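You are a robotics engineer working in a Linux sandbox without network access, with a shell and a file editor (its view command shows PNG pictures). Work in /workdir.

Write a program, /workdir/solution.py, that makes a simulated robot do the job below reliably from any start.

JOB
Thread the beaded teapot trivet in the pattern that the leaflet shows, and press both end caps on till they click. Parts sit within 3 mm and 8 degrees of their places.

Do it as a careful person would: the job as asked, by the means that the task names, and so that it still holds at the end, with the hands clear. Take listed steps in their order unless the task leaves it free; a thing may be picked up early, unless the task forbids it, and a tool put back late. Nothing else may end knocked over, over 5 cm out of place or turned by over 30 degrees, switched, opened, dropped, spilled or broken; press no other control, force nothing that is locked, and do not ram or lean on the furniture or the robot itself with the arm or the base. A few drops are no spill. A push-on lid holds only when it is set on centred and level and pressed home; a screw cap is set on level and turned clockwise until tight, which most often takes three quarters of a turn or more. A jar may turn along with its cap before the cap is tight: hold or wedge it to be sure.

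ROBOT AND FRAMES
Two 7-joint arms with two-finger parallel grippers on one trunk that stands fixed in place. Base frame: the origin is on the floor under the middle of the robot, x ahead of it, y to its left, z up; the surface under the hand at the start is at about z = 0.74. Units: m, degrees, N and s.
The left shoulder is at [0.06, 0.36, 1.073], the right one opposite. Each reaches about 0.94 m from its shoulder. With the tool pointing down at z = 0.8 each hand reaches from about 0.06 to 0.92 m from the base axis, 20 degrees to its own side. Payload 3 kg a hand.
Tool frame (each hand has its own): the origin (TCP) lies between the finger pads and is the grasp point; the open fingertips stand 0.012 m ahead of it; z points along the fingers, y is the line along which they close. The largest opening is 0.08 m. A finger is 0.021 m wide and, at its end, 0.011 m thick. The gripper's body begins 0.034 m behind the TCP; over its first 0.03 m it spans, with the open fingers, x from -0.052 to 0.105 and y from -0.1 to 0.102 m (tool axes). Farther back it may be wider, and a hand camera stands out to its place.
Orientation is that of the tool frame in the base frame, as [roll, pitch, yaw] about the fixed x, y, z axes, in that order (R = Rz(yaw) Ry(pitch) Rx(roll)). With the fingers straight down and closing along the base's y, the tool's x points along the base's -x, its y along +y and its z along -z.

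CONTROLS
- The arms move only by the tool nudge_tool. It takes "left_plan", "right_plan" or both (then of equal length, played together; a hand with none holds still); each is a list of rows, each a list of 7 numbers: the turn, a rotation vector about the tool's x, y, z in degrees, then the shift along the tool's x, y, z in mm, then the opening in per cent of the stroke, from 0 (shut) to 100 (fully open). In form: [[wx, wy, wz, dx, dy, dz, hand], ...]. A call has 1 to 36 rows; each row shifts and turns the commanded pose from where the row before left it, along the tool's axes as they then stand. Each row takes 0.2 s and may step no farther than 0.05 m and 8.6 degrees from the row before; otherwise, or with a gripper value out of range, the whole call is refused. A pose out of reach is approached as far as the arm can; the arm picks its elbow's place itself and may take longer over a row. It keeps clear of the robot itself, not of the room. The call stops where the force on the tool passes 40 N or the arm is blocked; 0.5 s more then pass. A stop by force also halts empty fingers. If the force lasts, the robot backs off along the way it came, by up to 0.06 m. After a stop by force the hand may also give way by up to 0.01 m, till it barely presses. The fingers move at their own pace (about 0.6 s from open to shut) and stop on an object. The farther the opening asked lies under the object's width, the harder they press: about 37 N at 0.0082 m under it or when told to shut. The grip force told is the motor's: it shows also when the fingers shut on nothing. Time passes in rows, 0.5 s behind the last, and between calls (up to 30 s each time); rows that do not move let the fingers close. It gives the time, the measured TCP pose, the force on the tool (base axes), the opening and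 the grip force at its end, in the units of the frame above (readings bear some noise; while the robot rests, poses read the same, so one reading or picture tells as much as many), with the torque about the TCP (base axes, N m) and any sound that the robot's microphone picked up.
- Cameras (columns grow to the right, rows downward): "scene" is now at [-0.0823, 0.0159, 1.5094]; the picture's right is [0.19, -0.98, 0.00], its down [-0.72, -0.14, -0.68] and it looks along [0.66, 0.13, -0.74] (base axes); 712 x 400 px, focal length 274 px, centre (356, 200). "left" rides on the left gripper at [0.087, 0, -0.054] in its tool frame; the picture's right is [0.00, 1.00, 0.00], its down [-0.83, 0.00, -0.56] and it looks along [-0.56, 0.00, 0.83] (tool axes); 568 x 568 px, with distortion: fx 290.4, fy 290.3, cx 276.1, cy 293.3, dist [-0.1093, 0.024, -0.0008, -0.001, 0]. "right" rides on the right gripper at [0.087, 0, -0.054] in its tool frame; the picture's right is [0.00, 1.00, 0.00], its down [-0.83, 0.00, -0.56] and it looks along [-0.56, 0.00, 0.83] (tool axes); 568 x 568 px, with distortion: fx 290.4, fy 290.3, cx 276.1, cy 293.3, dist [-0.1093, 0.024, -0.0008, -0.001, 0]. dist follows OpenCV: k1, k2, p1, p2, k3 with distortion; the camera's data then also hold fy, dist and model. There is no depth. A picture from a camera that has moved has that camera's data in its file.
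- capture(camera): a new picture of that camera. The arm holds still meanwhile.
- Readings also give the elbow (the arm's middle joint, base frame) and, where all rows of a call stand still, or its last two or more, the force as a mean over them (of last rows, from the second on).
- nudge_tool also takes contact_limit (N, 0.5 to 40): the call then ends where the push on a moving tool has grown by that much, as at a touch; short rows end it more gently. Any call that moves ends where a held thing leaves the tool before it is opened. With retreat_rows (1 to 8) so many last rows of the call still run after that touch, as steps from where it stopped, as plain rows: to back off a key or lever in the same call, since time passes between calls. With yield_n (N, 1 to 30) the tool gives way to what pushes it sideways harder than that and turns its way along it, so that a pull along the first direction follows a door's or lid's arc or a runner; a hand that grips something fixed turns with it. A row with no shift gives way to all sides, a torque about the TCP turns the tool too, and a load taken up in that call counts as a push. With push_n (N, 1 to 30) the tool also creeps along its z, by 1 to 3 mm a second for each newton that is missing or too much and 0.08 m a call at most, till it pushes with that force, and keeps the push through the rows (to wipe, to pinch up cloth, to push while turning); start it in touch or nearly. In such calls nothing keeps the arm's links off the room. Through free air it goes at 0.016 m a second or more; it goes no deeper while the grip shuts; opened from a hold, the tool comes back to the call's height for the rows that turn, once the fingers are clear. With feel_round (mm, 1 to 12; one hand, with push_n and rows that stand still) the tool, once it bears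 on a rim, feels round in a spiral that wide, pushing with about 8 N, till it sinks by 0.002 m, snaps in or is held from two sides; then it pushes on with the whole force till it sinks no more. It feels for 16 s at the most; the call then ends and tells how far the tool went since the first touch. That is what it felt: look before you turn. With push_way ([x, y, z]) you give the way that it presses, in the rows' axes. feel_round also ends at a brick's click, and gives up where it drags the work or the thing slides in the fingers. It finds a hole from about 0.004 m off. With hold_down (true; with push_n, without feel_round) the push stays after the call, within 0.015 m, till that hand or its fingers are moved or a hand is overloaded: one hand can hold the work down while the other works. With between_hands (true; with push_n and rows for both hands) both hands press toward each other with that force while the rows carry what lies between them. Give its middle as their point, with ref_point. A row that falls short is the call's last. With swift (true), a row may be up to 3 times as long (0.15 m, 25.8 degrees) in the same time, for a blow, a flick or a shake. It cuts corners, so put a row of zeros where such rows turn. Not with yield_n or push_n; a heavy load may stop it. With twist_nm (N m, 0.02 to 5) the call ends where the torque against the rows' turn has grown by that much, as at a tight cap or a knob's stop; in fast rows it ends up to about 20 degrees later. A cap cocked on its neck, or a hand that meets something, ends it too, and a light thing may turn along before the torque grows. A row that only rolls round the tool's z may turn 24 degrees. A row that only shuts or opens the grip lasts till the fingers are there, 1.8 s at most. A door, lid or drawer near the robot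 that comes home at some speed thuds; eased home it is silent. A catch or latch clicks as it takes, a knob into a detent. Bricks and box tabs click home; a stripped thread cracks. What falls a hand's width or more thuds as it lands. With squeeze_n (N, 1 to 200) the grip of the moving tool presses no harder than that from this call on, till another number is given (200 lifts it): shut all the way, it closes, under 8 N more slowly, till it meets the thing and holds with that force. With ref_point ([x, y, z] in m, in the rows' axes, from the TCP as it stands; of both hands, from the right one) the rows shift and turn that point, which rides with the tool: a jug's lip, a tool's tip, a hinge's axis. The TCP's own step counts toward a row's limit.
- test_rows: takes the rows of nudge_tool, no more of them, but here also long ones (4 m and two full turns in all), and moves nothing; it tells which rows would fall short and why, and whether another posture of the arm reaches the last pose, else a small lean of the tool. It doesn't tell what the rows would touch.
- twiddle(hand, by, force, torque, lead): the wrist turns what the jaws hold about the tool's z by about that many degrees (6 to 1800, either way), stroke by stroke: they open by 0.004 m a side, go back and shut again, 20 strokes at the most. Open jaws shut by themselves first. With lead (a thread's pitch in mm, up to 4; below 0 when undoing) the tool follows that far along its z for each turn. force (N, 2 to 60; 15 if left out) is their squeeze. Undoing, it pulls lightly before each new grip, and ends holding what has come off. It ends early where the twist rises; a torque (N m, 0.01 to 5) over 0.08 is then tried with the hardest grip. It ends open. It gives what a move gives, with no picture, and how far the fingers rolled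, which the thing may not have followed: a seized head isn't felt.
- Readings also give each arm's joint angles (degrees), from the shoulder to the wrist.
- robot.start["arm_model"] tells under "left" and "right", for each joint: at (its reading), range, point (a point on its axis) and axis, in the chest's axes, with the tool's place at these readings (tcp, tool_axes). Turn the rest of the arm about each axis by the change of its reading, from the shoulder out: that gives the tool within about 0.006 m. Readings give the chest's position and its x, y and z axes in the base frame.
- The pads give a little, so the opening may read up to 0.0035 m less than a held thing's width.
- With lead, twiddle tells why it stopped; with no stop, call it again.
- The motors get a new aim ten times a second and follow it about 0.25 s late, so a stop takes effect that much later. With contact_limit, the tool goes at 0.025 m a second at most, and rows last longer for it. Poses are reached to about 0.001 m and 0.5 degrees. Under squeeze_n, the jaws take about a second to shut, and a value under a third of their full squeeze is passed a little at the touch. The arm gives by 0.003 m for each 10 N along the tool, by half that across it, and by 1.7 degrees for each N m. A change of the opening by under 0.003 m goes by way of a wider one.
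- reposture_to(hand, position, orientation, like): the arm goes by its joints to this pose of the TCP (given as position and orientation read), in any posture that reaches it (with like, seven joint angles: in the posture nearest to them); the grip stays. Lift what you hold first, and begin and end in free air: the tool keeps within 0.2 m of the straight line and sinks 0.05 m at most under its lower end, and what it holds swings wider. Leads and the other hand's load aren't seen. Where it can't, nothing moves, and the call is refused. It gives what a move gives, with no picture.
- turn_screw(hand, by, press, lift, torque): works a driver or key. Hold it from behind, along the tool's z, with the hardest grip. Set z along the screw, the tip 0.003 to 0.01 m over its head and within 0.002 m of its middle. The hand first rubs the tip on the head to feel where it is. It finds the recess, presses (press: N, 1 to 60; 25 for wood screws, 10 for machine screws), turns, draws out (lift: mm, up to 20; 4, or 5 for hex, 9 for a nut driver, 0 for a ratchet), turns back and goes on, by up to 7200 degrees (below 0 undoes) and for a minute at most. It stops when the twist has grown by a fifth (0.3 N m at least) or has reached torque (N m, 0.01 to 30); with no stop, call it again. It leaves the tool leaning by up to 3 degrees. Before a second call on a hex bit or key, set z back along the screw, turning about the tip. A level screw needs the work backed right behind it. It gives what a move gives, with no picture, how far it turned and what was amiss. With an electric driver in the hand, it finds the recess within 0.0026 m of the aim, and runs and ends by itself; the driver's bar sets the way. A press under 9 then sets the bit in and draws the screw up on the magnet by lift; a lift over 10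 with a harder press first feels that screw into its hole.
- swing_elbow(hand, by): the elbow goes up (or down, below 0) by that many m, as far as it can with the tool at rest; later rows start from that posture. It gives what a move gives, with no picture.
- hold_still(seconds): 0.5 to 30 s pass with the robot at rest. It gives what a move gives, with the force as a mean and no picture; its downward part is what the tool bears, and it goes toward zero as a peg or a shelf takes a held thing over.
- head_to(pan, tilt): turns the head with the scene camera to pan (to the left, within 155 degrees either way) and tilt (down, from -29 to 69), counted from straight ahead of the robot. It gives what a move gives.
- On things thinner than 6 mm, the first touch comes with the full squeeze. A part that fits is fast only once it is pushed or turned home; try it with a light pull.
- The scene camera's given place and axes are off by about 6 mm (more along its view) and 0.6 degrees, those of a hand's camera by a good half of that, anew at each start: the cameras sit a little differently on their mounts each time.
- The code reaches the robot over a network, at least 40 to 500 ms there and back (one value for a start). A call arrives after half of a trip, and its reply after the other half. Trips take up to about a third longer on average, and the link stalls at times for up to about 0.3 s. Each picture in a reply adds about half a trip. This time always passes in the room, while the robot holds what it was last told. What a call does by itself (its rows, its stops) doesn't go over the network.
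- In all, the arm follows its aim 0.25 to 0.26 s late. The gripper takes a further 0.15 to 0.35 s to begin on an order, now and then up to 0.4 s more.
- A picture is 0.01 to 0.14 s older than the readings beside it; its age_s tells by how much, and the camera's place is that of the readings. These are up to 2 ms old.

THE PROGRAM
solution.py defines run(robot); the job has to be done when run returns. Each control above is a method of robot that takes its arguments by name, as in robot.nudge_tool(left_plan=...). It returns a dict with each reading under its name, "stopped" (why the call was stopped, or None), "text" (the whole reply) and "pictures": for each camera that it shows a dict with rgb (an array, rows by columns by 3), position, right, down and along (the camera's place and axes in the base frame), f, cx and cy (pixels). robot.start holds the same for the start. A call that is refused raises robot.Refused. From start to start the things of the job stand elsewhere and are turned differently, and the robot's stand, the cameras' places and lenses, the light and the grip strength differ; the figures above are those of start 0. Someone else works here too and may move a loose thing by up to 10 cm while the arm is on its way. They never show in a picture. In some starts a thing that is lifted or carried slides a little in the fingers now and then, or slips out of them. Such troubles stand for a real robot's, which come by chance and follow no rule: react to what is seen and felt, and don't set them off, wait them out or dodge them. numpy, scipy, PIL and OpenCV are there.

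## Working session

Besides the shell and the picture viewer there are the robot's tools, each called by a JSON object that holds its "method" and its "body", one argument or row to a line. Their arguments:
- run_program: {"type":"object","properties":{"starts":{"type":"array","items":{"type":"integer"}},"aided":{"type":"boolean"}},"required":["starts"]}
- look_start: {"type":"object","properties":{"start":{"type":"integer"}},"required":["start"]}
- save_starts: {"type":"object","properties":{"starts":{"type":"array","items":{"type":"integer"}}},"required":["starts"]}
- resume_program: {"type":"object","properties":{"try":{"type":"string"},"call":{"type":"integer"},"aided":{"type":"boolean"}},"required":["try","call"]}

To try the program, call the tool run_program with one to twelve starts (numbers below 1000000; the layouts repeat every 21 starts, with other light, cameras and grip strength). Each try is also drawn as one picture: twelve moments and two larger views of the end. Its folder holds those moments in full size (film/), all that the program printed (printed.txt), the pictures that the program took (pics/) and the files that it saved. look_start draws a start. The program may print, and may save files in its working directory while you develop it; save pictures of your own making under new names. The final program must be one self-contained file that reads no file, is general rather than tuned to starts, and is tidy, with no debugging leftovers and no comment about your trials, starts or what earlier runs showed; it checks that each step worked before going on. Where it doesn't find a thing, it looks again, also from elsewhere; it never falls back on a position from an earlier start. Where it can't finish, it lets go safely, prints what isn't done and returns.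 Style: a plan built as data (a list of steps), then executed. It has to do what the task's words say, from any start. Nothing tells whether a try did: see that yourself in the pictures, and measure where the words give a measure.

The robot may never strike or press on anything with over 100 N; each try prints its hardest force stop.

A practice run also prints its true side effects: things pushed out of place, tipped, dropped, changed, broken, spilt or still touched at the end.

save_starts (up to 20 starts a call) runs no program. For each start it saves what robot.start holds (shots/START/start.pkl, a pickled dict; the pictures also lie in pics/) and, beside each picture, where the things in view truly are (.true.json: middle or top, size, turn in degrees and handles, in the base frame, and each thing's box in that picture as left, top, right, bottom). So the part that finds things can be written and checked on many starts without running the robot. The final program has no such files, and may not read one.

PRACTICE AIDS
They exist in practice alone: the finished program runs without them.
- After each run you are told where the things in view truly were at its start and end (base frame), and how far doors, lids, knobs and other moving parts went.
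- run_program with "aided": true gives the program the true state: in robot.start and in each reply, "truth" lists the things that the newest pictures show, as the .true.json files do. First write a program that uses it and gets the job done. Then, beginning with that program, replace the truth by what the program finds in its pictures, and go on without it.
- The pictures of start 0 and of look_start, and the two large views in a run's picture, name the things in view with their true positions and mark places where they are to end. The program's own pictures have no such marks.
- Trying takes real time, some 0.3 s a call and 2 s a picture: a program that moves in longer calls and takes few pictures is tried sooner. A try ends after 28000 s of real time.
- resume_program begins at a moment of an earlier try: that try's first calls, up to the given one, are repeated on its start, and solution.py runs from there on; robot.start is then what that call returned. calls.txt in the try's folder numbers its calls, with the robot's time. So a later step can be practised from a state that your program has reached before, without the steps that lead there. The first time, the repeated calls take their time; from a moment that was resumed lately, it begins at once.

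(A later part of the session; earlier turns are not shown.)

```bash
cd /workdir && cat src/h_job.py
```

```text
# ---------------------------------------------------------------- doing the job

# Views of one half of the board: x and y from its middle, yaw, pitch and distance (for the left hand).
SURVEY = [(0.02, 0.24, 0, 12, 0.30), (0.0, 0.22, -85, 0, 0.29), (0.0, 0.24, -165, 0, 0.27), (0.0, 0.22, 60, 5, 0.27),
          (0.15, 0.10, -10, -10, 0.24), (-0.08, 0.06, -30, 15, 0.27)]
SEARCH = [(0.20, 0.28, -20, 15, 0.22), (0.20, 0.05, -60, 10, 0.22), (0.05, 0.04, -100, 0, 0.24),
          (-0.10, 0.10, -120, 0, 0.24), (-0.10, 0.34, -60, 0, 0.24), (0.08, 0.42, 20, 0, 0.26)]
ROD_VIEWS = (-50, 45, -130)
ATTEMPTS = 15


class Job:
    """The robot's skills for this job; each raises Trouble where it did not work."""

    def __init__(self, robot):
        self.robot = robot
        self.arms = [Arm(robot, "left"), Arm(robot, "right")]
        self.world = None
        self.held = None  # the part in the hand, in the tool frame
        self.board_colour = {}
        self.not_found = set()
        self.offered = None  # the last step whose part was lowered to the rods

    # ------------------------------------------------------------ looking

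    def use(self, arm):
        """Goes on with this arm, once the other is out of its way."""
        for other in self.arms:
            if other is not arm:
                self.arm = other
                other.park()
        self.arm = arm
        return arm

    def use_threading_arm(self):
        able = threading_arms(self.world, self.arms)
        return self.use(self.arm if self.arm in able else able[0])

    def look(self):
        view = self.arm.look()
        self.board_colour[self.arm] = view.balance(self.world.board, self.board_colour.get(self.arm))
        view.blockers = [self.world.trivet_box()]
        return view

    def look_from(self, pose):
        self.arm.opening = STROKE
        self.arm.travel(pose)
        return self.look()

    def sweep(self, arm, stations):
        self.use(arm)
        middle = np.array([*self.world.board, BOARD_Z])
        poses = [arm.viewpoint(middle + (x, arm.side * y, 0), arm.side * yaw, pitch, distance, 0.95)
                 for x, y, yaw, pitch, distance in stations]
        return [self.look_from(pose) for pose in poses if pose is not None]

    def find_board(self):
        views = [View(picture) for picture in self.robot.start["pictures"].values()]
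        for pan in (0, 25, -25, None):
            board = find_board(views, 0.004)
            if board is not None:
                self.world = World(board)
                return
            if pan is not None:
                self.robot.head_to(pan=pan, tilt=45)
                views.append(View(self.robot.capture(camera="scene")["pictures"]["scene"]))
        raise Trouble("the work board is not in sight")

    def survey(self):
        """Looks the board over with each hand, finds how the cameras sit, and then where everything is."""
        world, views = self.world, []
        for arm in reversed(self.arms):
            own, sightings = [], []
            for stations in (SURVEY, SEARCH):
                new = self.sweep(arm, stations)
                own += new
                sightings += [s for view in new for s in find_round_parts(view, world.board, world.in_jig, BEAD_KINDS)]
                if (mount := calibrate(sightings, world.board)) is not None:
                    break
            else:
                raise Trouble(f"the {arm.name} camera sees too few beads")
            arm.mount = mount
            note('mount', arm.name, mount * 1000, len(sightings))
            for view in own:
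                view.set_mount(mount)
            views += own
        board = find_board(views, 0.002)
        if board is None:
            raise Trouble("the work board is not in sight")
        self.world = World(board)
        self.find_rods(0.008)
        for view in views:
            view.blockers = [self.world.trivet_box()]
        self.world.notice(views)
        note_world(self.world)

    def rod_view(self, yaw, height, slant=22):
        """A picture of the rods, or of what is on them at this height."""
        arm = self.arm
        pose = arm.viewpoint(np.array([*self.world.frame[:2], height]), arm.side * yaw, 0, 0.19, slant=slant)
        if pose is None:
            raise Trouble("the rods are out of reach")
        view = self.look_from(pose)
        view.blockers = []
        return view

    def find_rods(self, search):
        world = self.world
        self.use_threading_arm()
        frame = fit_frame([self.rod_view(yaw, 0.84) for yaw in ROD_VIEWS], world.frame, world.covered(), search)
        if frame is None:
            raise Trouble("the rods are not where the jig should hold them")
        world.frame = frame

    def close_views(self, point, count):
        """Up to so many poses from which a camera sees a place from near by, each from another side."""
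        world = self.world
        obstacles = world.obstacles(None)
        for arm in sorted(self.arms, key=lambda arm: np.linalg.norm(arm.shoulder - point)):
            pitches, distances, slants = (0, -15, 15, -30, 30), (0.15, 0.19, 0.24), (0.4, 0.6)
            choices = np.array(list(product(arm.side * YAWS[::2], pitches, distances, slants)))
            poses = np.column_stack([np.zeros((len(choices), 3)), choices[:, :2], np.zeros(len(choices))])
            axes = tool_axes(poses)
            sights = np.column_stack([-choices[:, 3], 0 * choices[:, 3], np.sqrt(1 - choices[:, 3] ** 2)])
            rays = np.einsum("nij,nj->ni", axes, sights)
            poses[:, :3] = point - rays * choices[:, 2:3] - axes @ CAMERA_PLACE
            hidden = crosses_box(point, point - rays * 0.25, world.trivet_box() + [[-0.01], [0.01]])
            usable = (arm.reaches(poses, 0.005) & arm.reaches(at_height(poses, TRAVEL_Z), 0.005)
                      & (poses[:, 2] > 0.80) & (rays[:, 2] < -0.55) & ~hidden)
            poses, rays, costs = poses[usable], rays[usable], 8 * choices[usable, 2] - rays[usable, 2]
            chosen = []
            while len(chosen) < count and len(poses) and costs.min() < 5:
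                best = costs.argmin()
                if room_for_arm(arm, poses[best][None], hand_boxes(STROKE), obstacles)[0] > 0.012:
                    chosen.append(poses[best])
                    costs = costs + 3 * np.maximum(1 - angle_between(rays, rays[best]) / 70, 0)
                costs[best] = np.inf
            if chosen:
                return arm, sorted(chosen, key=lambda pose: pose[3])
        raise Trouble("a part lies where no camera gets near it")

    def look_round(self, point):
        arm, poses = self.close_views(point, 3)
        self.use(arm)
        views = [self.look_from(pose) for pose in poses]
        self.world.notice(views)
        return views

    def inspect(self, part):
        """Looks at a bead or cap from several sides, to be sure that it is one, of its place and of how it lies."""
        try:
            views = self.look_round(part.centre)
        finally:
            part.inspected = True
        if part in self.world.parts and part.trust < 0.5:
            self.world.parts.remove(part)
        elif part in self.world.parts:
            part.judge_axis(views)
            note('inspected', part.kind.name, part.centre, part.axes[:, 2], part.tilt, part.trust)

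    def search(self, kind):
        """Looks for missing parts of a kind: where one was last known, at doubtful ones, then all over the board."""
        world = self.world
        note('search', kind.name)
        if kind in world.last_place:
            with suppress(Trouble):
                self.look_round(world.last_place.pop(kind))
        arms = sorted(self.arms, key=lambda arm: arm.parked)
        for sweep in [None, *product((SEARCH, SURVEY), arms)]:
            if sweep is not None:
                world.notice(self.sweep(sweep[1], sweep[0]))
            for part in sorted(world.parts, key=lambda p: -p.trust):
                if part.kind is kind and part.trust <= 0.9 and not part.inspected and kind in world.missing():
                    self.inspect(part)
            if kind not in world.missing():
                self.not_found.discard(kind)
                return
        self.not_found.add(kind)

    def take_stock(self, needed=None):
        """Searches for whatever is missing; again for a kind that was not found before, once it is needed."""
        for kind in self.world.missing():
            if kind not in self.not_found or kind is needed and not self.world.loose(kind):
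                self.search(kind)
        if needed is not None and not self.world.loose(needed):
            raise DeadEnd(f"no {needed.name} is to be found")

    def look_at_held(self):
        """Measures how the part sits in the fingers, and objects if it has moved too far to be threaded."""
        held = self.held
        view = self.look()
        view.blockers = []
        centre, axes = view.from_tool(held.centre), view.tool_axes @ held.axes
        if held.kind.is_bar:
            holes = sight_holes(view, held.kind, centre, axes, 0.003)
            if holes:
                leeway = np.array([0.002, 0.0005, 0.001, 2.0, 1.0])
                centre, axes, holes = fit_bar(held.kind, centre, axes, holes, leeway)
            steady = len(holes) >= 2 and angle_between(axes[:, 2], UP) < 2.5
            note('held bar', held.centre * 1000, (view.to_tool(centre) - held.centre) * 1000, len(holes), angle_between(axes[:, 2], UP), axes[:, 0])
        else:
            sighting = fit_outline(view, held.kind, centre)
            distance = (centre - view.place) @ sighting.ray
            if held.kind is CAP:
                axis, score = cap_axis(centre, [view])
                level = score < 12
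            else:
                axis, score = bead_axis(held.kind, view.place + sighting.ray * distance, [view])
                level = score < 0.25 or angle_between(axis, UP) < 20
            steady = (level and sighting.support > 0.6 and sighting.miss(centre) < 0.002
                      and abs(sighting.distance / distance - 0.96) < 0.08
                      and blob_score(view, held.kind, sighting.point) > 0.1)
            note('held', held.kind.name, held.centre * 1000, 'miss', round(sighting.miss(centre) * 1000, 2), np.array([sighting.distance / distance, sighting.support, blob_score(view, held.kind, sighting.point), angle_between(axis, UP), score]))
            centre = view.place + sighting.ray * distance
        if not steady:
            raise Trouble(f"the {held.kind.name} has moved in the fingers")
        held.centre = view.to_tool(centre)

    def is_seated(self, step, view):
        """Whether a picture shows the bead or cap of this step in its place."""
        part = self.world.seated(step)
        sighting = fit_outline(view, part.kind, part.centre)
        note('seat', step, (sighting.point - part.centre) * 1000, round(sighting.miss(part.centre) * 1000, 2), sighting.support, blob_score(view, part.kind, part.centre))
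        return (sighting.support > 0.6 and sighting.miss(part.centre) < 0.003
                and blob_score(view, part.kind, part.centre) > 0.2)

    def seat_views(self, step):
        for yaw in (-35, 10, -60):
            yield self.rod_view(yaw, seat_of(step), 35)

    def bar_heights(self, step):
        """How far the ends of this step's bar are above their seat, or None if it is not on the rods."""
        seen = []
        for view in self.seat_views(step):
            heights = bar_end_heights(view, PATTERN[step][0], self.world.frame, seat_of(step))
            note('bar ends', heights)
            if None not in heights:
                if max(heights) < 0.004:
                    return np.array(heights)
                seen.append(heights)
        return np.median(seen, axis=0) if len(seen) > 1 else None

    def confirm_seated(self, step):
        """Whether the part of this step is in its place; a bar that has stuck aslant is pressed down first."""
        if not PATTERN[step][0].is_bar:
            return any(self.is_seated(step, view) for view in self.seat_views(step))
        for _ in range(4):
            heights = self.bar_heights(step)
            if heights is None or heights.max() < 0.004:
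                return heights is not None
            self.ease_down(step, heights)
        return False

    # ------------------------------------------------------------ handling loose parts

    def pick(self, part, grip):
        """Takes a part after a look from close above it; false if that look calls for another plan."""
        world, arm = self.world, self.use(grip.arm)
        for _ in range(3):
            before = Part(part.kind, part.centre, part.axes)
            arm.opening = grip.opening
            arm.travel(grip.above, grip.leans)
            view = self.look()
            world.notice([view])
            if part not in world.parts:
                return False
            if not part.kind.is_bar and not part.inspected:
                part.judge_axis([view])
                if part.kind is CAP or not part.is_upright or part.seen_in != view.name:
                    self.inspect(part)
                    return False
            grip = same_grip(world, grip, before, part)
            if grip is None:
                return False
            if np.all(np.abs(arm.pose - at_height(grip.pose, arm.pose[2])) < (0.012, 0.012, 1, 9, 1, 1)):
                break
        else:
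            raise Trouble(f"the {part.kind.name} keeps moving")
        note('pick', part.kind.name, part.centre, arm.name, grip.pose, grip.opening, round(grip.cost, 2), grip.hover, 'err', arm.error * 1000)
        world.failed.append(grip)
        arm.opening = grip.opening
        goal = arm.aim(grip.pose)
        arm.go(at_height(goal, arm.pose[2]), 0.008)
        if not arm.move(goal, 0.005, contact_limit=4) and arm.true_place()[2] > grip.pose[2] + 0.002:
            raise Trouble(f"the fingers met something on the way to the {part.kind.name}")
        arm.set_opening(0, FIRM if part.kind.is_bar else GENTLE)
        note('gap', arm.gap)
        widths = (part.kind.width, part.kind.height) if part.kind.is_bar and part.tilt > 30 else (part.kind.width,)
        width = next((width for width in widths if -0.004 < arm.gap - width < 0.002), None)
        if width is None:
            arm.set_opening(grip.opening)
            world.forget(part)
            raise Trouble(f"the fingers did not close on the {part.kind.name}")
        axes = tool_axes(arm.pose)
        self.held = Part(part.kind, (part.centre - arm.true_place()) @ axes, axes.T @ part.axes)
        self.held.square_in_hand(width)
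        world.failed.remove(grip)
        world.parts.remove(part)
        return True

    def carry(self, goal):
        arm = self.arm
        skimming = 0.80 if self.held.kind.is_bar else BOARD_Z + 0.025 + self.held.centre[2]
        for lowest in (skimming, 0.87, 0.94):
            arrived = arm.follow(low_path(self.world, arm, self.held, goal, lowest))
< truncated lines 307-322 >
...ef set_down(self, avoid=()):
        """Sets the held part down on a free spot, as upright as the hand can lean, and looks at it there."""
        world, arm, held = self.world, self.arm, self.held
        taken = list(avoid)
        for last in (False, False, True):
            spot = choose_spot(world, self.arms, arm, held, taken)
            if spot is None:
                raise Trouble(f"there is no room for the {held.kind.name}")
            note('spot', spot.pose, round(spot.cost, 2))
            self.carry(shifted(spot.pose, UP * 0.02))
            goal = arm.aim(spot.pose)
            if arm.move(shifted(goal, UP * 0.009), 0.005, contact_limit=6 if held.kind.is_bar else 3) or last:
                break
            if not self.holds():
                raise Trouble(f"the {held.kind.name} slipped out")
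            taken.append(spot.pose[:3])
        if not arm.reply["stopped"]:
            arm.move(shifted(goal, -UP * 0.006), 0.0015, contact_limit=5 if held.kind.is_bar else 2.5)
        note('down', (arm.true_place() - spot.pose[:3]) * 1000, arm.reply['stopped'], arm.reading('contact_force'))
        self.release(spot.opening)
        part = carried(held, shifted(spot.pose, -UP * 0.003))
        part.settle()
        world.parts.append(part)
        arm.go(spot.above, 0.012)
        world.notice([self.look()])

    def push(self, bar, start, shift, moved):
        """Slides or tips a bar with a fingertip."""
        world, arm = self.world, self.use(start.arm)
        note('push', bar.kind.name, bar.centre, bar.axes[:, 0], arm.name, start.pose, start.cost, shift)
        world.failed.append(start)
        arm.opening = start.opening
        arm.travel(start.above, start.leans)
        place = bar.centre
        world.notice([self.look()])
        if bar not in world.parts or np.linalg.norm(bar.centre - place) > 0.004:
            return
        pose = arm.aim(shifted(start.pose, bar.centre - place))
        if not arm.move(pose, 0.004, contact_limit=2) and arm.true_place()[2] > start.pose[2] + 0.003:
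            raise Trouble(f"the fingers did not get down beside the {bar.kind.name}")
        arm.move(shifted(pose, shift), 0.004, contact_limit=6)
        note('pushed', arm.true_place() - start.pose[:3], arm.reply['stopped'])
        arm.go(shifted(arm.pose, UP * 0.03 - 0.003 * unit(shift)), 0.01)
        bar.centre, bar.axes = moved.centre, moved.axes
        self.look_round(bar.centre)
        note('now', [(p.centre, p.axes[:, 0]) for p in world.parts if p.kind is bar.kind], moved.centre, moved.axes[:, 0])
        if np.linalg.norm(bar.centre - place) > 0.01:
            world.failed.remove(start)

    def rake(self, part):
        """Takes one step toward sweeping a part along the gap behind the board, with a bar for a stick."""
        world = self.world
        arm, start, end = choose_lane(world, self.arms, part)
        lane = line(start, end, 0.02)
        others = [other for other in world.without(part).parts if on_board(world.board, other.centre)]
        near = [other for other in others if other.distance_from(lane) < 0.075]
        bars = [other for other in others if other.kind.is_bar and other.is_upright]
        if (end - start)[1] * arm.side < 0.04 or not bars:
            raise DeadEnd(f"no hand gets at the {part.kind.name}")
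        if near or not (stick := choose_stick(world, arm, bars)):
            self.relocate((near or bars)[0], np.vstack([lane, lane - (0.045, 0, 0)]), 1)
        elif self.pick(*stick):
            try:
                self.sweep_along(part, start, end)
            finally:
                self.set_down(lane)

    def sweep_along(self, part, start, end):
        """Moves the free end of the held bar from one point to another, and with it a part."""
        world, arm = self.world, self.arm
        sweep = choose_sweep(world.without(part), arm, self.held, start, end)
        if sweep is None:
            raise DeadEnd(f"not even a bar gets at the {part.kind.name}")
        note('rake', part.kind.name, part.centre, start, end, sweep.pose, sweep.cost, self.held.centre)
        self.carry(shifted(sweep.pose, UP * 0.04))
        self.look()
        pose = arm.aim(sweep.pose)
        if arm.move(pose, 0.004, contact_limit=2):
            arm.move(shifted(pose, end - start), 0.005, contact_limit=5)
        note('raked', arm.true_place() - sweep.pose[:3], arm.reply['stopped'], arm.reading('contact_force'))
        part.centre = part.centre + [0, arm.side * max(abs(arm.pose[1] - pose[1]) - 0.017, 0), 0]
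        world.forget(part)
        arm.go(shifted(arm.pose, [0, -0.005 * arm.side, 0.04]), 0.01)

    def relocate(self, part, avoid=(), depth=0):
        """Takes one step toward having a part upright where it is easy to take; a neighbour may have to go first."""
        world = self.world
        if not (part.kind.is_bar or part.inspected or on_board(world.board, part.centre) and part.is_upright):
            self.inspect(part)
        elif grip := choose_grip(world, self.arms, part, world.obstacles(part), True):
            if self.pick(part, grip):
                self.set_down(avoid)
        else:
            for skill, *arguments in self.remedies(part, depth):
                with suppress(DeadEnd):
                    skill(*arguments)
                    return
            raise DeadEnd(f"no hand gets at the {part.kind.name}")

    def remedies(self, part, depth):
        """What may help where no hand can take a part, the simplest first."""
        world = self.world
        round_it = plane_grid(part.centre - 0.12, part.centre + 0.121, BOARD_Z, 0.04).reshape(-1, 3)
        if depth < 2 and (other := in_the_way(world, self.arms, part)):
            yield self.relocate, other, round_it, depth + 1
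        if depth == 0 and 0 < part.centre[0] - world.board[0] - BOARD_HALF[0] < 0.028:
            yield self.rake, part
        if part.kind.is_bar and (way := choose_push(world, self.arms, part)):
            yield self.push, part, *way
        for other in sorted(world.without(part).parts, key=part.distance_to):
            if depth < 2 and other.distance_to(part) < 0.06:
                yield self.relocate, other, round_it, depth + 1

    def is_awkward(self, part):
        """Whether the finished trivet would be in the way of taking a part, or it takes a leaning hand."""
        world = self.world
        if world.distance_to_rods(part) < 0.085:
            return direct_grip(world, self.arms, part, world.obstacles(part, finished=True)) is None
        obstacles = world.obstacles(None, finished=True, loose=False)
        return not part.is_upright or choose_grip(world, self.arms, part, obstacles, False) is None

    def make_room(self):
        """Moves the awkward parts to good places while the rods are still bare."""
        left = []
        for _ in range(40):
            self.take_stock()
            part = next((part for part in self.world.all_loose() if part not in left and self.is_awkward(part)), None)
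            if part is None:
                return
            try:
                self.relocate(part)
            except DeadEnd:
                left.append(part)

    def fetch(self, kind):
        """Ends with an upright part of this kind in a hand that reaches the rods."""
        world = self.world
        for _ in range(16):
            self.take_stock(kind)
            parts = world.loose(kind)
            grips = [(grip, part) for part in parts
                     if (grip := direct_grip(world, self.arms, part, world.obstacles(part)))]
            if grips:
                grip, part = min(grips, key=lambda pair: pair[0].cost + 3 * world.distance_to_rods(pair[1]))
                if self.pick(part, grip):
                    return
            else:
                grips = [choose_grip(world, self.arms, part, world.obstacles(part), True) for part in parts]
                self.relocate(parts[np.argmin([grip.cost if grip else IMPOSSIBLE for grip in grips])])
        raise Trouble(f"no {kind.name} would stand upright within reach")

    # ------------------------------------------------------------ building the trivet

    def bring_over_rods(self, step):
        """Fetches the part of a step, looks at it behind the rods, and holds it just above their tips."""
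        kind = PATTERN[step][0]
        self.fetch(kind)
        world, arm, held = self.world, self.arm, self.held
        height = tip_of(step) + 0.008 + kind.height / 2 + held.centre[2]
        over = thread_pose(world, arm, step, held.centre, height + 0.002)
        behind = (shifted(over, (distance, 0, 0)) for distance in (0.054, 0.044, 0.034, 0.024))
        self.carry(next((pose for pose in behind if arm.reaches(pose, spare=0.004)), over))
        for _ in range(2 if kind.is_bar else 1):
            self.look_at_held()
            arm.line_up(thread_pose(world, arm, step, held.centre, height))

    def thread(self, step):
        """Lowers a part on to the rods and lets it slide home."""
        kind, rod = PATTERN[step]
        self.bring_over_rods(step)
        arm, held = self.arm, self.held
        height = max(0.874 if rod in (0, 3) else 0.868, seat_of(step) + held.centre[2] + 0.0015)
        self.offered, arm.clicks = step, 0
        lowered = thread_pose(self.world, arm, step, held.centre, height)
        arm.move(arm.aim(lowered), 0.003, contact_limit=6 if kind.is_bar else 4)
        entered = tip_of(step) - (arm.true_place()[2] - held.centre[2] - kind.height / 2)
        note('thread', step, round(entered * 1000, 1), arm.reply['stopped'], arm.reading('contact_force'))
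        if entered < 0.006 and self.holds():
            raise Trouble(f"the {kind.name} did not go on")
        self.release(kind.width + 0.010)
        arm.rise(0.015)

    def ease_down(self, step, heights):
        """Presses the higher end of a bar on the rods down with a fingertip."""
        bar = self.world.seated(step)
        offsets = np.array([0.036, 0.066, 0.072]) * (1 if heights[0] > heights[1] else -1)
        tips = bar.centre + offsets[:, None] * bar.axes[:, 0] + UP * bar.kind.height / 2
        touch = choose_touch(self.world, self.arms, tips, np.array([0.5, 0.0, 0.5]), UP * (heights.max() + 0.01))
        if touch is None:
            raise DeadEnd(f"the {bar.kind.name} has stuck where no finger gets at it")
        note('ease', heights, touch.arm.name, touch.pose, touch.cost)
        arm = self.use(touch.arm)
        arm.opening = touch.opening
        arm.travel(at_height(touch.pose, TRAVEL_Z), touch.leans)
        arm.centre_elbow()
        self.look()
        arm.move(arm.aim(touch.pose), 0.004, contact_limit=5)
        note('eased', (arm.true_place() - touch.pose[:3]) * 1000, arm.reply['stopped'])
        arm.rise(0.012)
        self.use_threading_arm()

    def fit(self, step):
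        """One step of the leaflet, with a look to see that the part is in its place."""
        if self.offered == step:
            with suppress(Trouble):
                self.find_rods(0.004)
        if self.offered != step or not self.confirm_seated(step):
            self.offered = None
            self.thread(step)
            if not self.confirm_seated(step):
                raise Trouble(f"the {PATTERN[step][0].name} is not in its place")
        self.offered = None
        self.world.done = step + 1

    def press_cap(self, step):
        """Presses a cap home with the shut fingers, and listens for its click."""
        if self.world.done == step:
            self.fit(step)
        arm = self.use_threading_arm()
        over = thread_pose(self.world, arm, step, np.zeros(3), seat_of(step) + CAP_PROFILE[-1, 1] + FINGERTIP)
        arm.opening = 0.0
        arm.travel(at_height(over, TRAVEL_Z))
        self.look()
        arm.line_up(at_height(over, TRAVEL_Z - 0.004))
        arm.move(arm.aim(shifted(over, -UP * 0.004)), 0.003, contact_limit=2)
        note('touch', (arm.true_place() - over[:3]) * 1000, arm.reading('contact_force'))
        if arm.true_place()[2] > over[2] + 0.005:
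            raise Trouble("the end cap sits too high")
        arm.press(22)
        if not self.confirm_seated(step):
            self.world.done = self.offered = step
            raise Trouble("the end cap is not in its place")
        if not arm.clicks:
            raise Trouble("the end cap did not click")

    def recover(self):
        """Frees the hand after trouble: a part that it still holds is set down on the board."""
        arm = self.arm
        if self.held is not None and not self.holds():
            self.world.last_place[self.held.kind] = np.array([*arm.pose[:2], BOARD_Z + 0.01])
            self.held = None
        if self.held is not None:
            self.set_down()
        arm.rise(0.012)

    def retire(self):
        """Takes both hands clear of the work; what could not be set down on a good spot is lowered where it is."""
        if self.holds():
            self.arm.move(at_height(self.arm.pose, TABLE_Z + FINGERTIP), 0.004, contact_limit=3)
            self.release(self.arm.gap + 0.012)
        for arm in sorted(self.arms, key=lambda arm: arm is not self.arm):
            arm.park()


def make_plan(job):
    """The job as a list of steps: what each achieves, and the skill and arguments that do it."""
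    plan = [("find the work board", job.find_board, ()),
            ("find the rods and the parts", job.survey, ()),
            ("make room round the rods", job.make_room, ())]
    for step, (kind, rod) in enumerate(PATTERN):
        where = "all rods" if rod is None else f"rod {rod + 1}"
        plan.append((f"put the {kind.name} on {where} (part {step + 1} of {len(PATTERN)})", job.fit, (step,)))
        if kind is CAP:
            plan.append((f"press the {kind.name} on {where} till it clicks", job.press_cap, (step,)))
    return plan


def carry_out(job, skill, arguments):
    """Tries a step till it works; returns the last trouble if it never does."""
    trouble = None
    for _ in range(ATTEMPTS):
        try:
            if trouble is not None:
                job.recover()
            skill(*arguments)
            return None
        except (Trouble, job.robot.Refused, ValueError) as problem:  # a fit with no solution raises ValueError
            note(_tb.format_exc()[:3000 * isinstance(problem, ValueError)])
            trouble = problem
            note('TROUBLE', problem, job.arm.pose); note('T', show=(job.world.done, str(problem)[:70]))
            if isinstance(problem, DeadEnd):
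                break
    return trouble


def run(robot):
    job = Job(robot)
    for name, skill, arguments in make_plan(job):
        trouble = carry_out(job, skill, arguments)
        if trouble is not None:
            print(f"Not done: could not {name}, nor any later step: {trouble}.")
            carry_out(job, job.recover, ())
            break
    else:
        print("The trivet is threaded and both end caps are on.")
    carry_out(job, job.retire, ())
```

```bash
cd /workdir && cat src/a_head.py src/e_arm.py
```

```text
"""Threads the beaded teapot trivet as its leaflet shows and presses both end caps on.

Lengths are in m, angles in degrees, positions in the base frame.  A hand's pose is
[x, y, z, yaw, pitch, roll], with all angles zero for fingers that point straight down.
"""
from contextlib import suppress
from copy import copy
from dataclasses import dataclass, field
from itertools import combinations, islice, product
from uuid import uuid4

import cv2
import numpy as np
from scipy.optimize import least_squares
from scipy.spatial import KDTree
from scipy.spatial.transform import Rotation

# ---------------------------------------------------------------- the kit


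@dataclass(frozen=True)
class Kind:
    """A sort of part.  `tint` is its colour against the board's: log red/green, blue/green and green."""
    name: str
    width: float
    height: float
    tint: tuple
    is_bar: bool = False


RED = Kind("red bead", 0.0244, 0.022, (1.30, -0.17, -1.05))
CREAM = Kind("cream bead", 0.0244, 0.022, (0.38, -0.17, 0.15))
BLACK = Kind("black bead", 0.0244, 0.022, (0.31, 0.06, -1.20))
GREEN = Kind("green bead", 0.0244, 0.022, (-0.40, -0.33, -0.30))
CAP = Kind("end cap", 0.0197, 0.018, (0.68, -0.37, -0.80))
PALE_BAR = Kind("thin pale bar", 0.020, 0.010, (0.55, -0.57, 0.00), is_bar=True)
DARK_BAR = Kind("thick dark bar", 0.020, 0.016, (0.72, -0.41, -0.70), is_bar=True)
ROD = Kind("rod", 0.006, 0.0, (0.57, -0.57, -0.25))
BEAD_KINDS = (RED, CREAM, BLACK, GREEN)
ROUND_KINDS = (*BEAD_KINDS, CAP)
BAR_KINDS = (PALE_BAR, DARK_BAR)

TABLE_Z = 0.740
BOARD_Z = 0.752
BOARD_HALF = np.array([0.180, 0.410])
JIG_HALF = np.array([0.030, 0.091])
JIG_Z = 0.765
BASE_Z = 0.768
BAR_LENGTH = 0.150
CAP_PROFILE = np.array([(7.8, -7.6), (9.0, -5.4), (9.8, -2.2), (10.0, 0.0), (9.7, 2.5), (8.9, 4.8), (7.6, 6.7),
                        (5.8, 8.2), (3.7, 9.3), (1.3, 9.8)]) / 1000  # radius and height
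HOLE_RADIUS = 0.0038
ROD_RADIUS = 0.003
ROD_OFFSETS = np.array([0.054, 0.018, -0.018, -0.054])
ROD_TIPS = np.array([0.8945, 0.880, 0.880, 0.8945])

# What stands on and behind the board, measured from the board's middle.
JIG_PLACE = np.array([-0.030, 0.0])
PEGS = [(x, side * y) for x in (0.0, -0.060, -0.120) for y in (0.165, 0.223, 0.281) for side in (-1, 1)
        if (x, y) != (0.0, 0.281)]
ROPES = [(0.213, 0.057, 0.281, 0.0078), (0.213, 0.041, 0.299, 0.0032), (0.213, -0.327, -0.014, 0.0078),
         (0.213, -0.346, 0.004, 0.0032), (0.243, -0.203, 0.203, 0.0078)]  # x, from y, to y, radius
LEAFLET_X = 0.300

# The leaflet, from the bottom up: a part and its rod, counted from the left; a bar goes on all four.
PATTERN = [(RED, 0), (CREAM, 1), (CREAM, 2), (RED, 3),
           (BLACK, 0), (GREEN, 1), (GREEN, 2), (BLACK, 3),
           (PALE_BAR, None),
           (BLACK, 0), (GREEN, 1), (GREEN, 2), (BLACK, 3),
           (RED, 0), (CREAM, 1), (CREAM, 2), (RED, 3),
           (DARK_BAR, None),
           (CAP, 0), (CAP, 3)]

# ---------------------------------------------------------------- geometry

UP = np.array([0.0, 0.0, 1.0])
DOWN = np.diag([-1.0, 1.0, -1.0])


def unit(v):
    v = np.asarray(v, float)
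    return v / np.maximum(np.linalg.norm(v, axis=-1, keepdims=True), 1e-12)


def dot(a, b):
    return np.sum(a * b, axis=-1)


def wrap(angle):
    return (angle + 180.0) % 360.0 - 180.0


def angle_between(a, b):
    return np.degrees(np.arccos(np.clip(dot(a, b), -1, 1)))


def across(direction):
    """Two unit vectors square to a direction and to each other."""
    first = unit(np.cross(direction, [0.36, 0.93, 0.07]))
    return first, np.cross(direction, first)


def circle(direction, count):
    """Unit vectors evenly round a direction."""
    first, second = across(direction)
    angle = np.arange(count)[:, None] * 2 * np.pi / count
    return first[..., None, :] * np.cos(angle) + second[..., None, :] * np.sin(angle)


def all_ways(count):
    """Unit vectors spread evenly over all directions."""
    height, angle = 1 - (2 * np.arange(count) + 1) / count, np.arange(count) * np.pi * (3 - np.sqrt(5))
    return np.column_stack([np.sqrt(1 - height ** 2) * np.cos(angle), np.sqrt(1 - height ** 2) * np.sin(angle), height])


WAYS = all_ways(3000)


def nearest_rotation(matrix):
    u, _, vt = np.linalg.svd(matrix)
    return u @ vt


def plane_grid(low, high, z, step):
    x, y = np.meshgrid(np.arange(low[0], high[0], step), np.arange(low[1], high[1], step), indexing="ij")
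    return np.stack([x, y, np.full_like(x, z)], -1)


def on_plane(place, ray, z):
    return place + ray * (z - place[2]) / min(ray[2], -1e-3)


def tool_axes(pose):
    return Rotation.from_euler("ZYX", np.asarray(pose)[..., 3:], degrees=True).as_matrix() @ DOWN


def pose_from(position, axes, yaw_near):
    yaw, pitch, roll = Rotation.from_matrix(axes @ DOWN).as_euler("ZYX", degrees=True)
    return np.array([*position, yaw_near + wrap(yaw - yaw_near), pitch, roll])


def shifted(pose, shift):
    return np.concatenate([pose[..., :3] + shift, pose[..., 3:]], axis=-1)


def at_height(pose, z):
    return shifted(pose, UP * (z - pose[..., 2:3]))


def hand_boxes(gap, closed_gap=None):
    """The hand as boxes in its tool frame, [low corner, high corner].  The fingers sweep to `closed_gap`."""
    inner, face = (gap if closed_gap is None else closed_gap) / 2, gap / 2
    finger = np.array([[[-0.0095, inner, -0.008], [0.0095, face + 0.0150, 0.0115]],
                       [[-0.0105, inner, -0.016], [0.0105, face + 0.0210, -0.008]],
                       [[-0.0105, inner + 0.004, -0.036], [0.0105, face + 0.0265, -0.016]]])
    other = finger * [1, -1, 1]
    body = np.array([[[-0.032, -0.102, -0.050], [0.032, 0.102, -0.034]],
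                     [[-0.040, -0.103, -0.110], [0.040, 0.103, -0.042]],
                     [[-0.051, -0.072, -0.110], [0.051, 0.072, -0.050]],
                     [[0.078, -0.016, -0.081], [0.111, 0.016, -0.046]],
                     [[0.020, -0.012, -0.105], [0.100, 0.012, -0.066]],
                     [[-0.035, -0.100, -0.155], [0.035, 0.100, -0.110]],
                     [[-0.046, -0.046, -0.160], [0.046, 0.046, -0.110]]])
    return np.concatenate([finger, np.stack([other.min(1), other.max(1)], 1), body])


def crosses_box(start, ends, box):
    """Whether the lines from a point to other points pass through a box."""
    span = ends - start
    span = np.where(np.abs(span) < 1e-9, 1e-9, span)
    first, second = (box[0] - start) / span, (box[1] - start) / span
    enter, leave = np.minimum(first, second).max(-1), np.maximum(first, second).min(-1)
    return (enter < leave) & (enter < 1) & (leave > 0)
# ---------------------------------------------------------------- arms

UPPER_ARM, UPPER_ARM_SLANT, FOREARM, FOREARM_SLANT = 0.3266, 14.6, 0.3927, 12.1
WRIST_BACK, WRIST_OFFSET = 0.207, 0.088
MAX_SPAN = 0.714
STROKE = 0.080
FINGERTIP = 0.0115
TRAVEL_Z = 0.935
READING_ERROR = 0.0012
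GENTLE, FIRM = 3, 200  # squeezes; a round part that slips from a hard squeeze shoots away


class Trouble(Exception):
    """A step did not work; it may be tried again after a new look."""


class DeadEnd(Trouble):
    """A step did not work, and another try would change nothing."""


class Arm:
    """One arm: what it reaches, how it moves, and what its camera sees."""

    def __init__(self, robot, name):
        self.robot, self.name = robot, name
        self.side = 1.0 if name == "left" else -1.0
        self.reply = robot.start
        self.shoulder = np.add(robot.start["chest position"], robot.start["arm_model"][name]["point"][0])
        self.pose = self.measured(0.0)
        self.opening = min(self.gap, STROKE)
        self.mount = np.zeros(6)
        self.error = self.misreading = np.zeros(3)
        first = View(robot.start["pictures"][name])
        standoff = (first.tool_place - self.pose[:3]) @ first.axes[:, 2]
        self.standoff = standoff - np.clip(standoff, -READING_ERROR, READING_ERROR)  # of the camera's given place
        self.rest = np.array([0.40, self.side * 0.44, 1.04, 0, 0, 0])
        self.max_span = MAX_SPAN
        self.clicks = 0

    def reading(self, key):
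        return self.reply[f"{self.name}_{key}"]

    @property
    def gap(self):
        return self.reading("finger_gap")

    def measured(self, yaw_near):
        axes = Rotation.from_euler("xyz", self.reading("orientation"), degrees=True).as_matrix()
        return pose_from(self.reading("position"), axes, yaw_near)

    def posture(self, poses, swivel=0.0):
        """Wrist centre, forearm direction and the wrist's outward direction; with the elbow up, or swung aside."""
        along = tool_axes(poses)[..., 2]
        back = poses[..., :3] - WRIST_BACK * along
        forearm = back - self.shoulder
        for _ in range(5):
            outward = unit(forearm - dot(forearm, along)[..., None] * along)
            wrist = back - WRIST_OFFSET * outward
            way = unit(wrist - self.shoulder)
            span = np.linalg.norm(wrist - self.shoulder, axis=-1, keepdims=True)
            cosine = (span ** 2 + FOREARM ** 2 - UPPER_ARM ** 2) / (2 * span * FOREARM)
            dip = np.arccos(np.clip(cosine, -1, 1)) + np.radians(FOREARM_SLANT)
            up = unit(UP - way * way[..., 2:])
            up = up * np.cos(np.radians(swivel)) + np.cross(way, up) * np.sin(np.radians(swivel))
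            forearm = way * np.cos(dip) - up * np.sin(dip)
        return wrist, forearm, outward

    def joints(self, poses):
        """The joint angles with the elbow up, and the distance from the shoulder to the wrist."""
        wrist, forearm, outward = self.posture(poses)
        axes = tool_axes(poses)
        span = np.linalg.norm(wrist - self.shoulder, axis=-1)
        heading = np.degrees(np.arctan2(forearm[..., 1], forearm[..., 0]))
        cosine = (span ** 2 - UPPER_ARM ** 2 - FOREARM ** 2) / (2 * UPPER_ARM * FOREARM)
        elbow = np.degrees(np.arccos(np.clip(cosine, -1, 1))) + UPPER_ARM_SLANT + FOREARM_SLANT
        level, hinge = np.cross(UP, forearm), np.cross(forearm, axes[..., 2])
        roll = np.degrees(np.arctan2(dot(np.cross(hinge, level), forearm), dot(hinge, level)))
        twist = np.degrees(np.arctan2(-dot(outward, axes[..., 1]), -dot(outward, axes[..., 0])))
        twist += 360 * np.round((poses[..., 3] - heading - twist) / 360)
        return np.stack([-self.side * heading, angle_between(forearm, UP) - elbow, 0 * span, elbow, self.side * roll,
                         angle_between(forearm, axes[..., 2]), self.side * twist], axis=-1), span

    def reaches(self, poses, spare=0.0, least_bend=17):
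        joints, span = self.joints(poses)
        bend = joints[..., 5] + 14 * np.all(np.abs(poses[..., 4:]) < 2, axis=-1)
        twist = np.abs(joints[..., 6] + 45)
        return (span < self.max_span - spare) & (span > 0.27) & (bend > least_bend) & (twist < 152)

    def inward(self, pose):
        """The level way from a pose toward the shoulder."""
        return unit((self.shoulder - pose[:3]) * [1, 1, 0])

    def send(self, rows, **options):
        self.reply = self.robot.nudge_tool(**{f"{self.name}_plan": rows}, **options)
        self.clicks += any(sound in str(self.reply.get("heard")) for sound in ("snap", "click"))
        return self.reply

    def line_to(self, goal, step):
        """Poses along a straight line that ease off toward its end."""
        turn = np.linalg.norm(goal[3:] - self.pose[3:]) + 0.3 * np.abs(goal[4:] - self.pose[4:]).sum()
        length = max(np.linalg.norm(goal[:3] - self.pose[:3]) / step, turn / 7.5, 1e-6)
        tail = [share for share in (0.5, 0.2, 0.06) if share < 0.6 * length]
        while sum(tail) > 0.8 * length:
            tail.pop(0)
        count = int(np.ceil(length - sum(tail)))
        shares = np.cumsum([(length - sum(tail)) / count] * count + tail) / length
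        return self.pose + shares[:, None] * (goal - self.pose)

    def follow(self, path, **options):
        """Moves through poses, one to a row.  True if it got to the last, False if it was stopped or fell short."""
        for first in range(0, len(path), 36):
            poses = np.vstack([self.pose, path[first:first + 36]])
            axes = tool_axes(poses)
            turns = Rotation.from_matrix(axes[:-1].transpose(0, 2, 1) @ axes[1:]).as_rotvec(degrees=True)
            shifts = np.einsum("nij,ni->nj", axes[:-1], np.diff(poses[:, :3], axis=0)) * 1000
            grip = np.full((len(turns), 1), 100 * self.opening / STROKE)
            reply = self.send(np.hstack([turns, shifts, grip]).tolist(), **options)
            now = self.measured(poses[-1, 3])
            astray = np.linalg.norm(now[:3] - poses[-1, :3]) > 0.012 or np.abs(now[3:] - poses[-1, 3:]).max() > 4
            if reply["stopped"] or "out of reach" in reply["text"] or astray:
                self.pose = self.measured((poses[-1, 3] + self.pose[3]) / 2)
                return False
            self.pose = poses[-1]
        return True

    def move(self, goal, step=0.04, **options):
        return self.follow(self.line_to(np.asarray(goal, float), step), **options)

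    def set_opening(self, opening, squeeze=FIRM):
        self.opening = float(np.clip(opening, 0.0, STROKE))
        self.send([[0, 0, 0, 0, 0, 0, 100 * self.opening / STROKE]] * 2, squeeze_n=squeeze)

    def press(self, force):
        """From a touch, presses along the fingers and then lifts off."""
        grip = 100 * self.opening / STROKE
        self.send([[0, 0, 0, 0, 0, 0, grip]] * 8, push_n=force)
        note('push', force, self.reply.get("heard"), self.reading('contact_force'), self.reading('position'), self.reply['stopped'])
        self.send([[0, 0, 0, 0, 0, -5, grip]] * 7)
        self.pose = self.measured(self.pose[3])

    @property
    def elbow_swing(self):
        return abs(self.reading("joint angles")[2])

    def raise_elbow(self):
        """Wide turns of the wrist take the elbow aside, where the arm reaches less and is in its own way."""
        if self.elbow_swing > 30:
            self.reply = self.robot.swing_elbow(hand=self.name, by=0.3)
            note('elbow', self.name, self.reading("joint angles"))
        if self.elbow_swing > 70:
            self.untwist()

    def untwist(self):
        """Turns back an upper arm that has gone right round; high up, where it can turn while the hand stays put."""
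        self.rise()
        pose = self.pose
        self.move([*(self.shoulder - 0.52 * self.inward(pose))[:2], 1.05, pose[3], 0, 0])
        if self.pose[2] > 1.0:
            self.centre_elbow()
        self.go(pose)

    def centre_elbow(self):
        """Brings the elbow right to the top, where it is known how near the wrist comes to things."""
        if self.elbow_swing > 4 and (self.elbow_swing <= 70 or self.pose[2] > 1.0):
            position = self.pose[:3].tolist()
            orientation = Rotation.from_matrix(tool_axes(self.pose)).as_euler("xyz", degrees=True).tolist()
            with suppress(self.robot.Refused):
                self.reply = self.robot.reposture_to(hand=self.name, position=position, orientation=orientation,
                                                     like=self.joints(self.pose)[0].tolist())
            note('centred', self.name, self.reading("joint angles"), np.subtract(self.reading('position'), self.pose[:3]) * 1000)

    def look(self):
        """Takes a picture; its camera also tells where the hand truly is."""
        picture = self.robot.capture(camera=self.name)["pictures"][self.name]
        place = picture["position"] - self.standoff * np.array(picture["along"])
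        view = View({**picture, "position": place}, self.mount, self.gap)
        self.error = view.tool_place - self.pose[:3]
        self.misreading = view.tool_place - self.reading("position")
        return view

    def true_place(self):
        """Where the hand is, by its reading and its last picture."""
        return self.reading("position") + self.misreading

    def aim(self, pose):
        """What to command for the hand to be at a pose near its last picture."""
        return shifted(pose, -self.error)

    def go(self, goal, step=0.04):
        """Moves through free air, where nothing ought to stop the hand."""
        for _ in range(3):
            if self.move(goal, step):
                return
            if self.reply["stopped"]:
                raise Trouble(f"the {self.name} hand was stopped: {self.reply['stopped']}")
        self.max_span -= 0.002
        raise Trouble(f"the {self.name} hand did not get there")

    def line_up(self, pose):
        """Goes to a pose near the last picture, and makes up for what the readings show that it has missed by."""
        for _ in range(4):
            self.go(self.aim(pose), 0.012)
            miss = self.true_place() - pose[:3]
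            note('line up', miss * 1000)
            if np.hypot(*miss[:2]) < 0.0013:
                return
            self.error = self.error + 0.7 * miss

    def rise(self, step=0.03):
        if self.pose[2] < TRAVEL_Z - 0.003:
            self.go(at_height(self.pose, TRAVEL_Z), step)

    def travel(self, goal, elbow_up=False):
        """Goes up, across above the trivet, and down to a pose; by way of a nearer place if the reach asks it."""
        self.rise()
        self.raise_elbow()
        above = at_height(goal, max(goal[2], TRAVEL_Z))
        path = self.pose + np.linspace(0.05, 0.95, 19)[:, None] * (above - self.pose)
        if not self.reaches(path, spare=-0.002, least_bend=5).all():
            near = self.shoulder - 0.58 * self.inward(above)
            near[2] = max(above[2], self.pose[2])
            for pose in (self.pose, above):
                self.go(np.array([*near, np.clip(pose[3] * self.side, -180, 60) * self.side, 0, 0]))
        self.go(above)
        if above[2] > goal[2]:
            self.raise_elbow()
            if elbow_up:
                self.centre_elbow()
            self.go(goal, 0.03)

    def viewpoint(self, target, yaw, pitch, distance, lowest=TRAVEL_Z, slant=22):
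        """A pose within reach from which the camera has the target in the clear part of its picture."""
        pose = np.array([0, 0, 0, yaw, pitch, 0], float)
        sight = CAMERA_PLACE + distance * np.array([-np.sin(np.radians(slant)), 0.0, np.cos(np.radians(slant))])
        pose[:3] = target - tool_axes(pose) @ sight
        pose[2] = max(pose[2], lowest)
        nearer = (shifted(pose, pull * self.inward(pose)) for pull in np.arange(0.0, 0.3, 0.01))
        return next((pose for pose in nearer if self.reaches(pose, spare=0.01)), None)

    @property
    def parked(self):
        return np.linalg.norm(self.pose[:3] - self.rest[:3]) < 0.02

    def park(self):
        if not self.parked:
            self.travel(self.rest)
```

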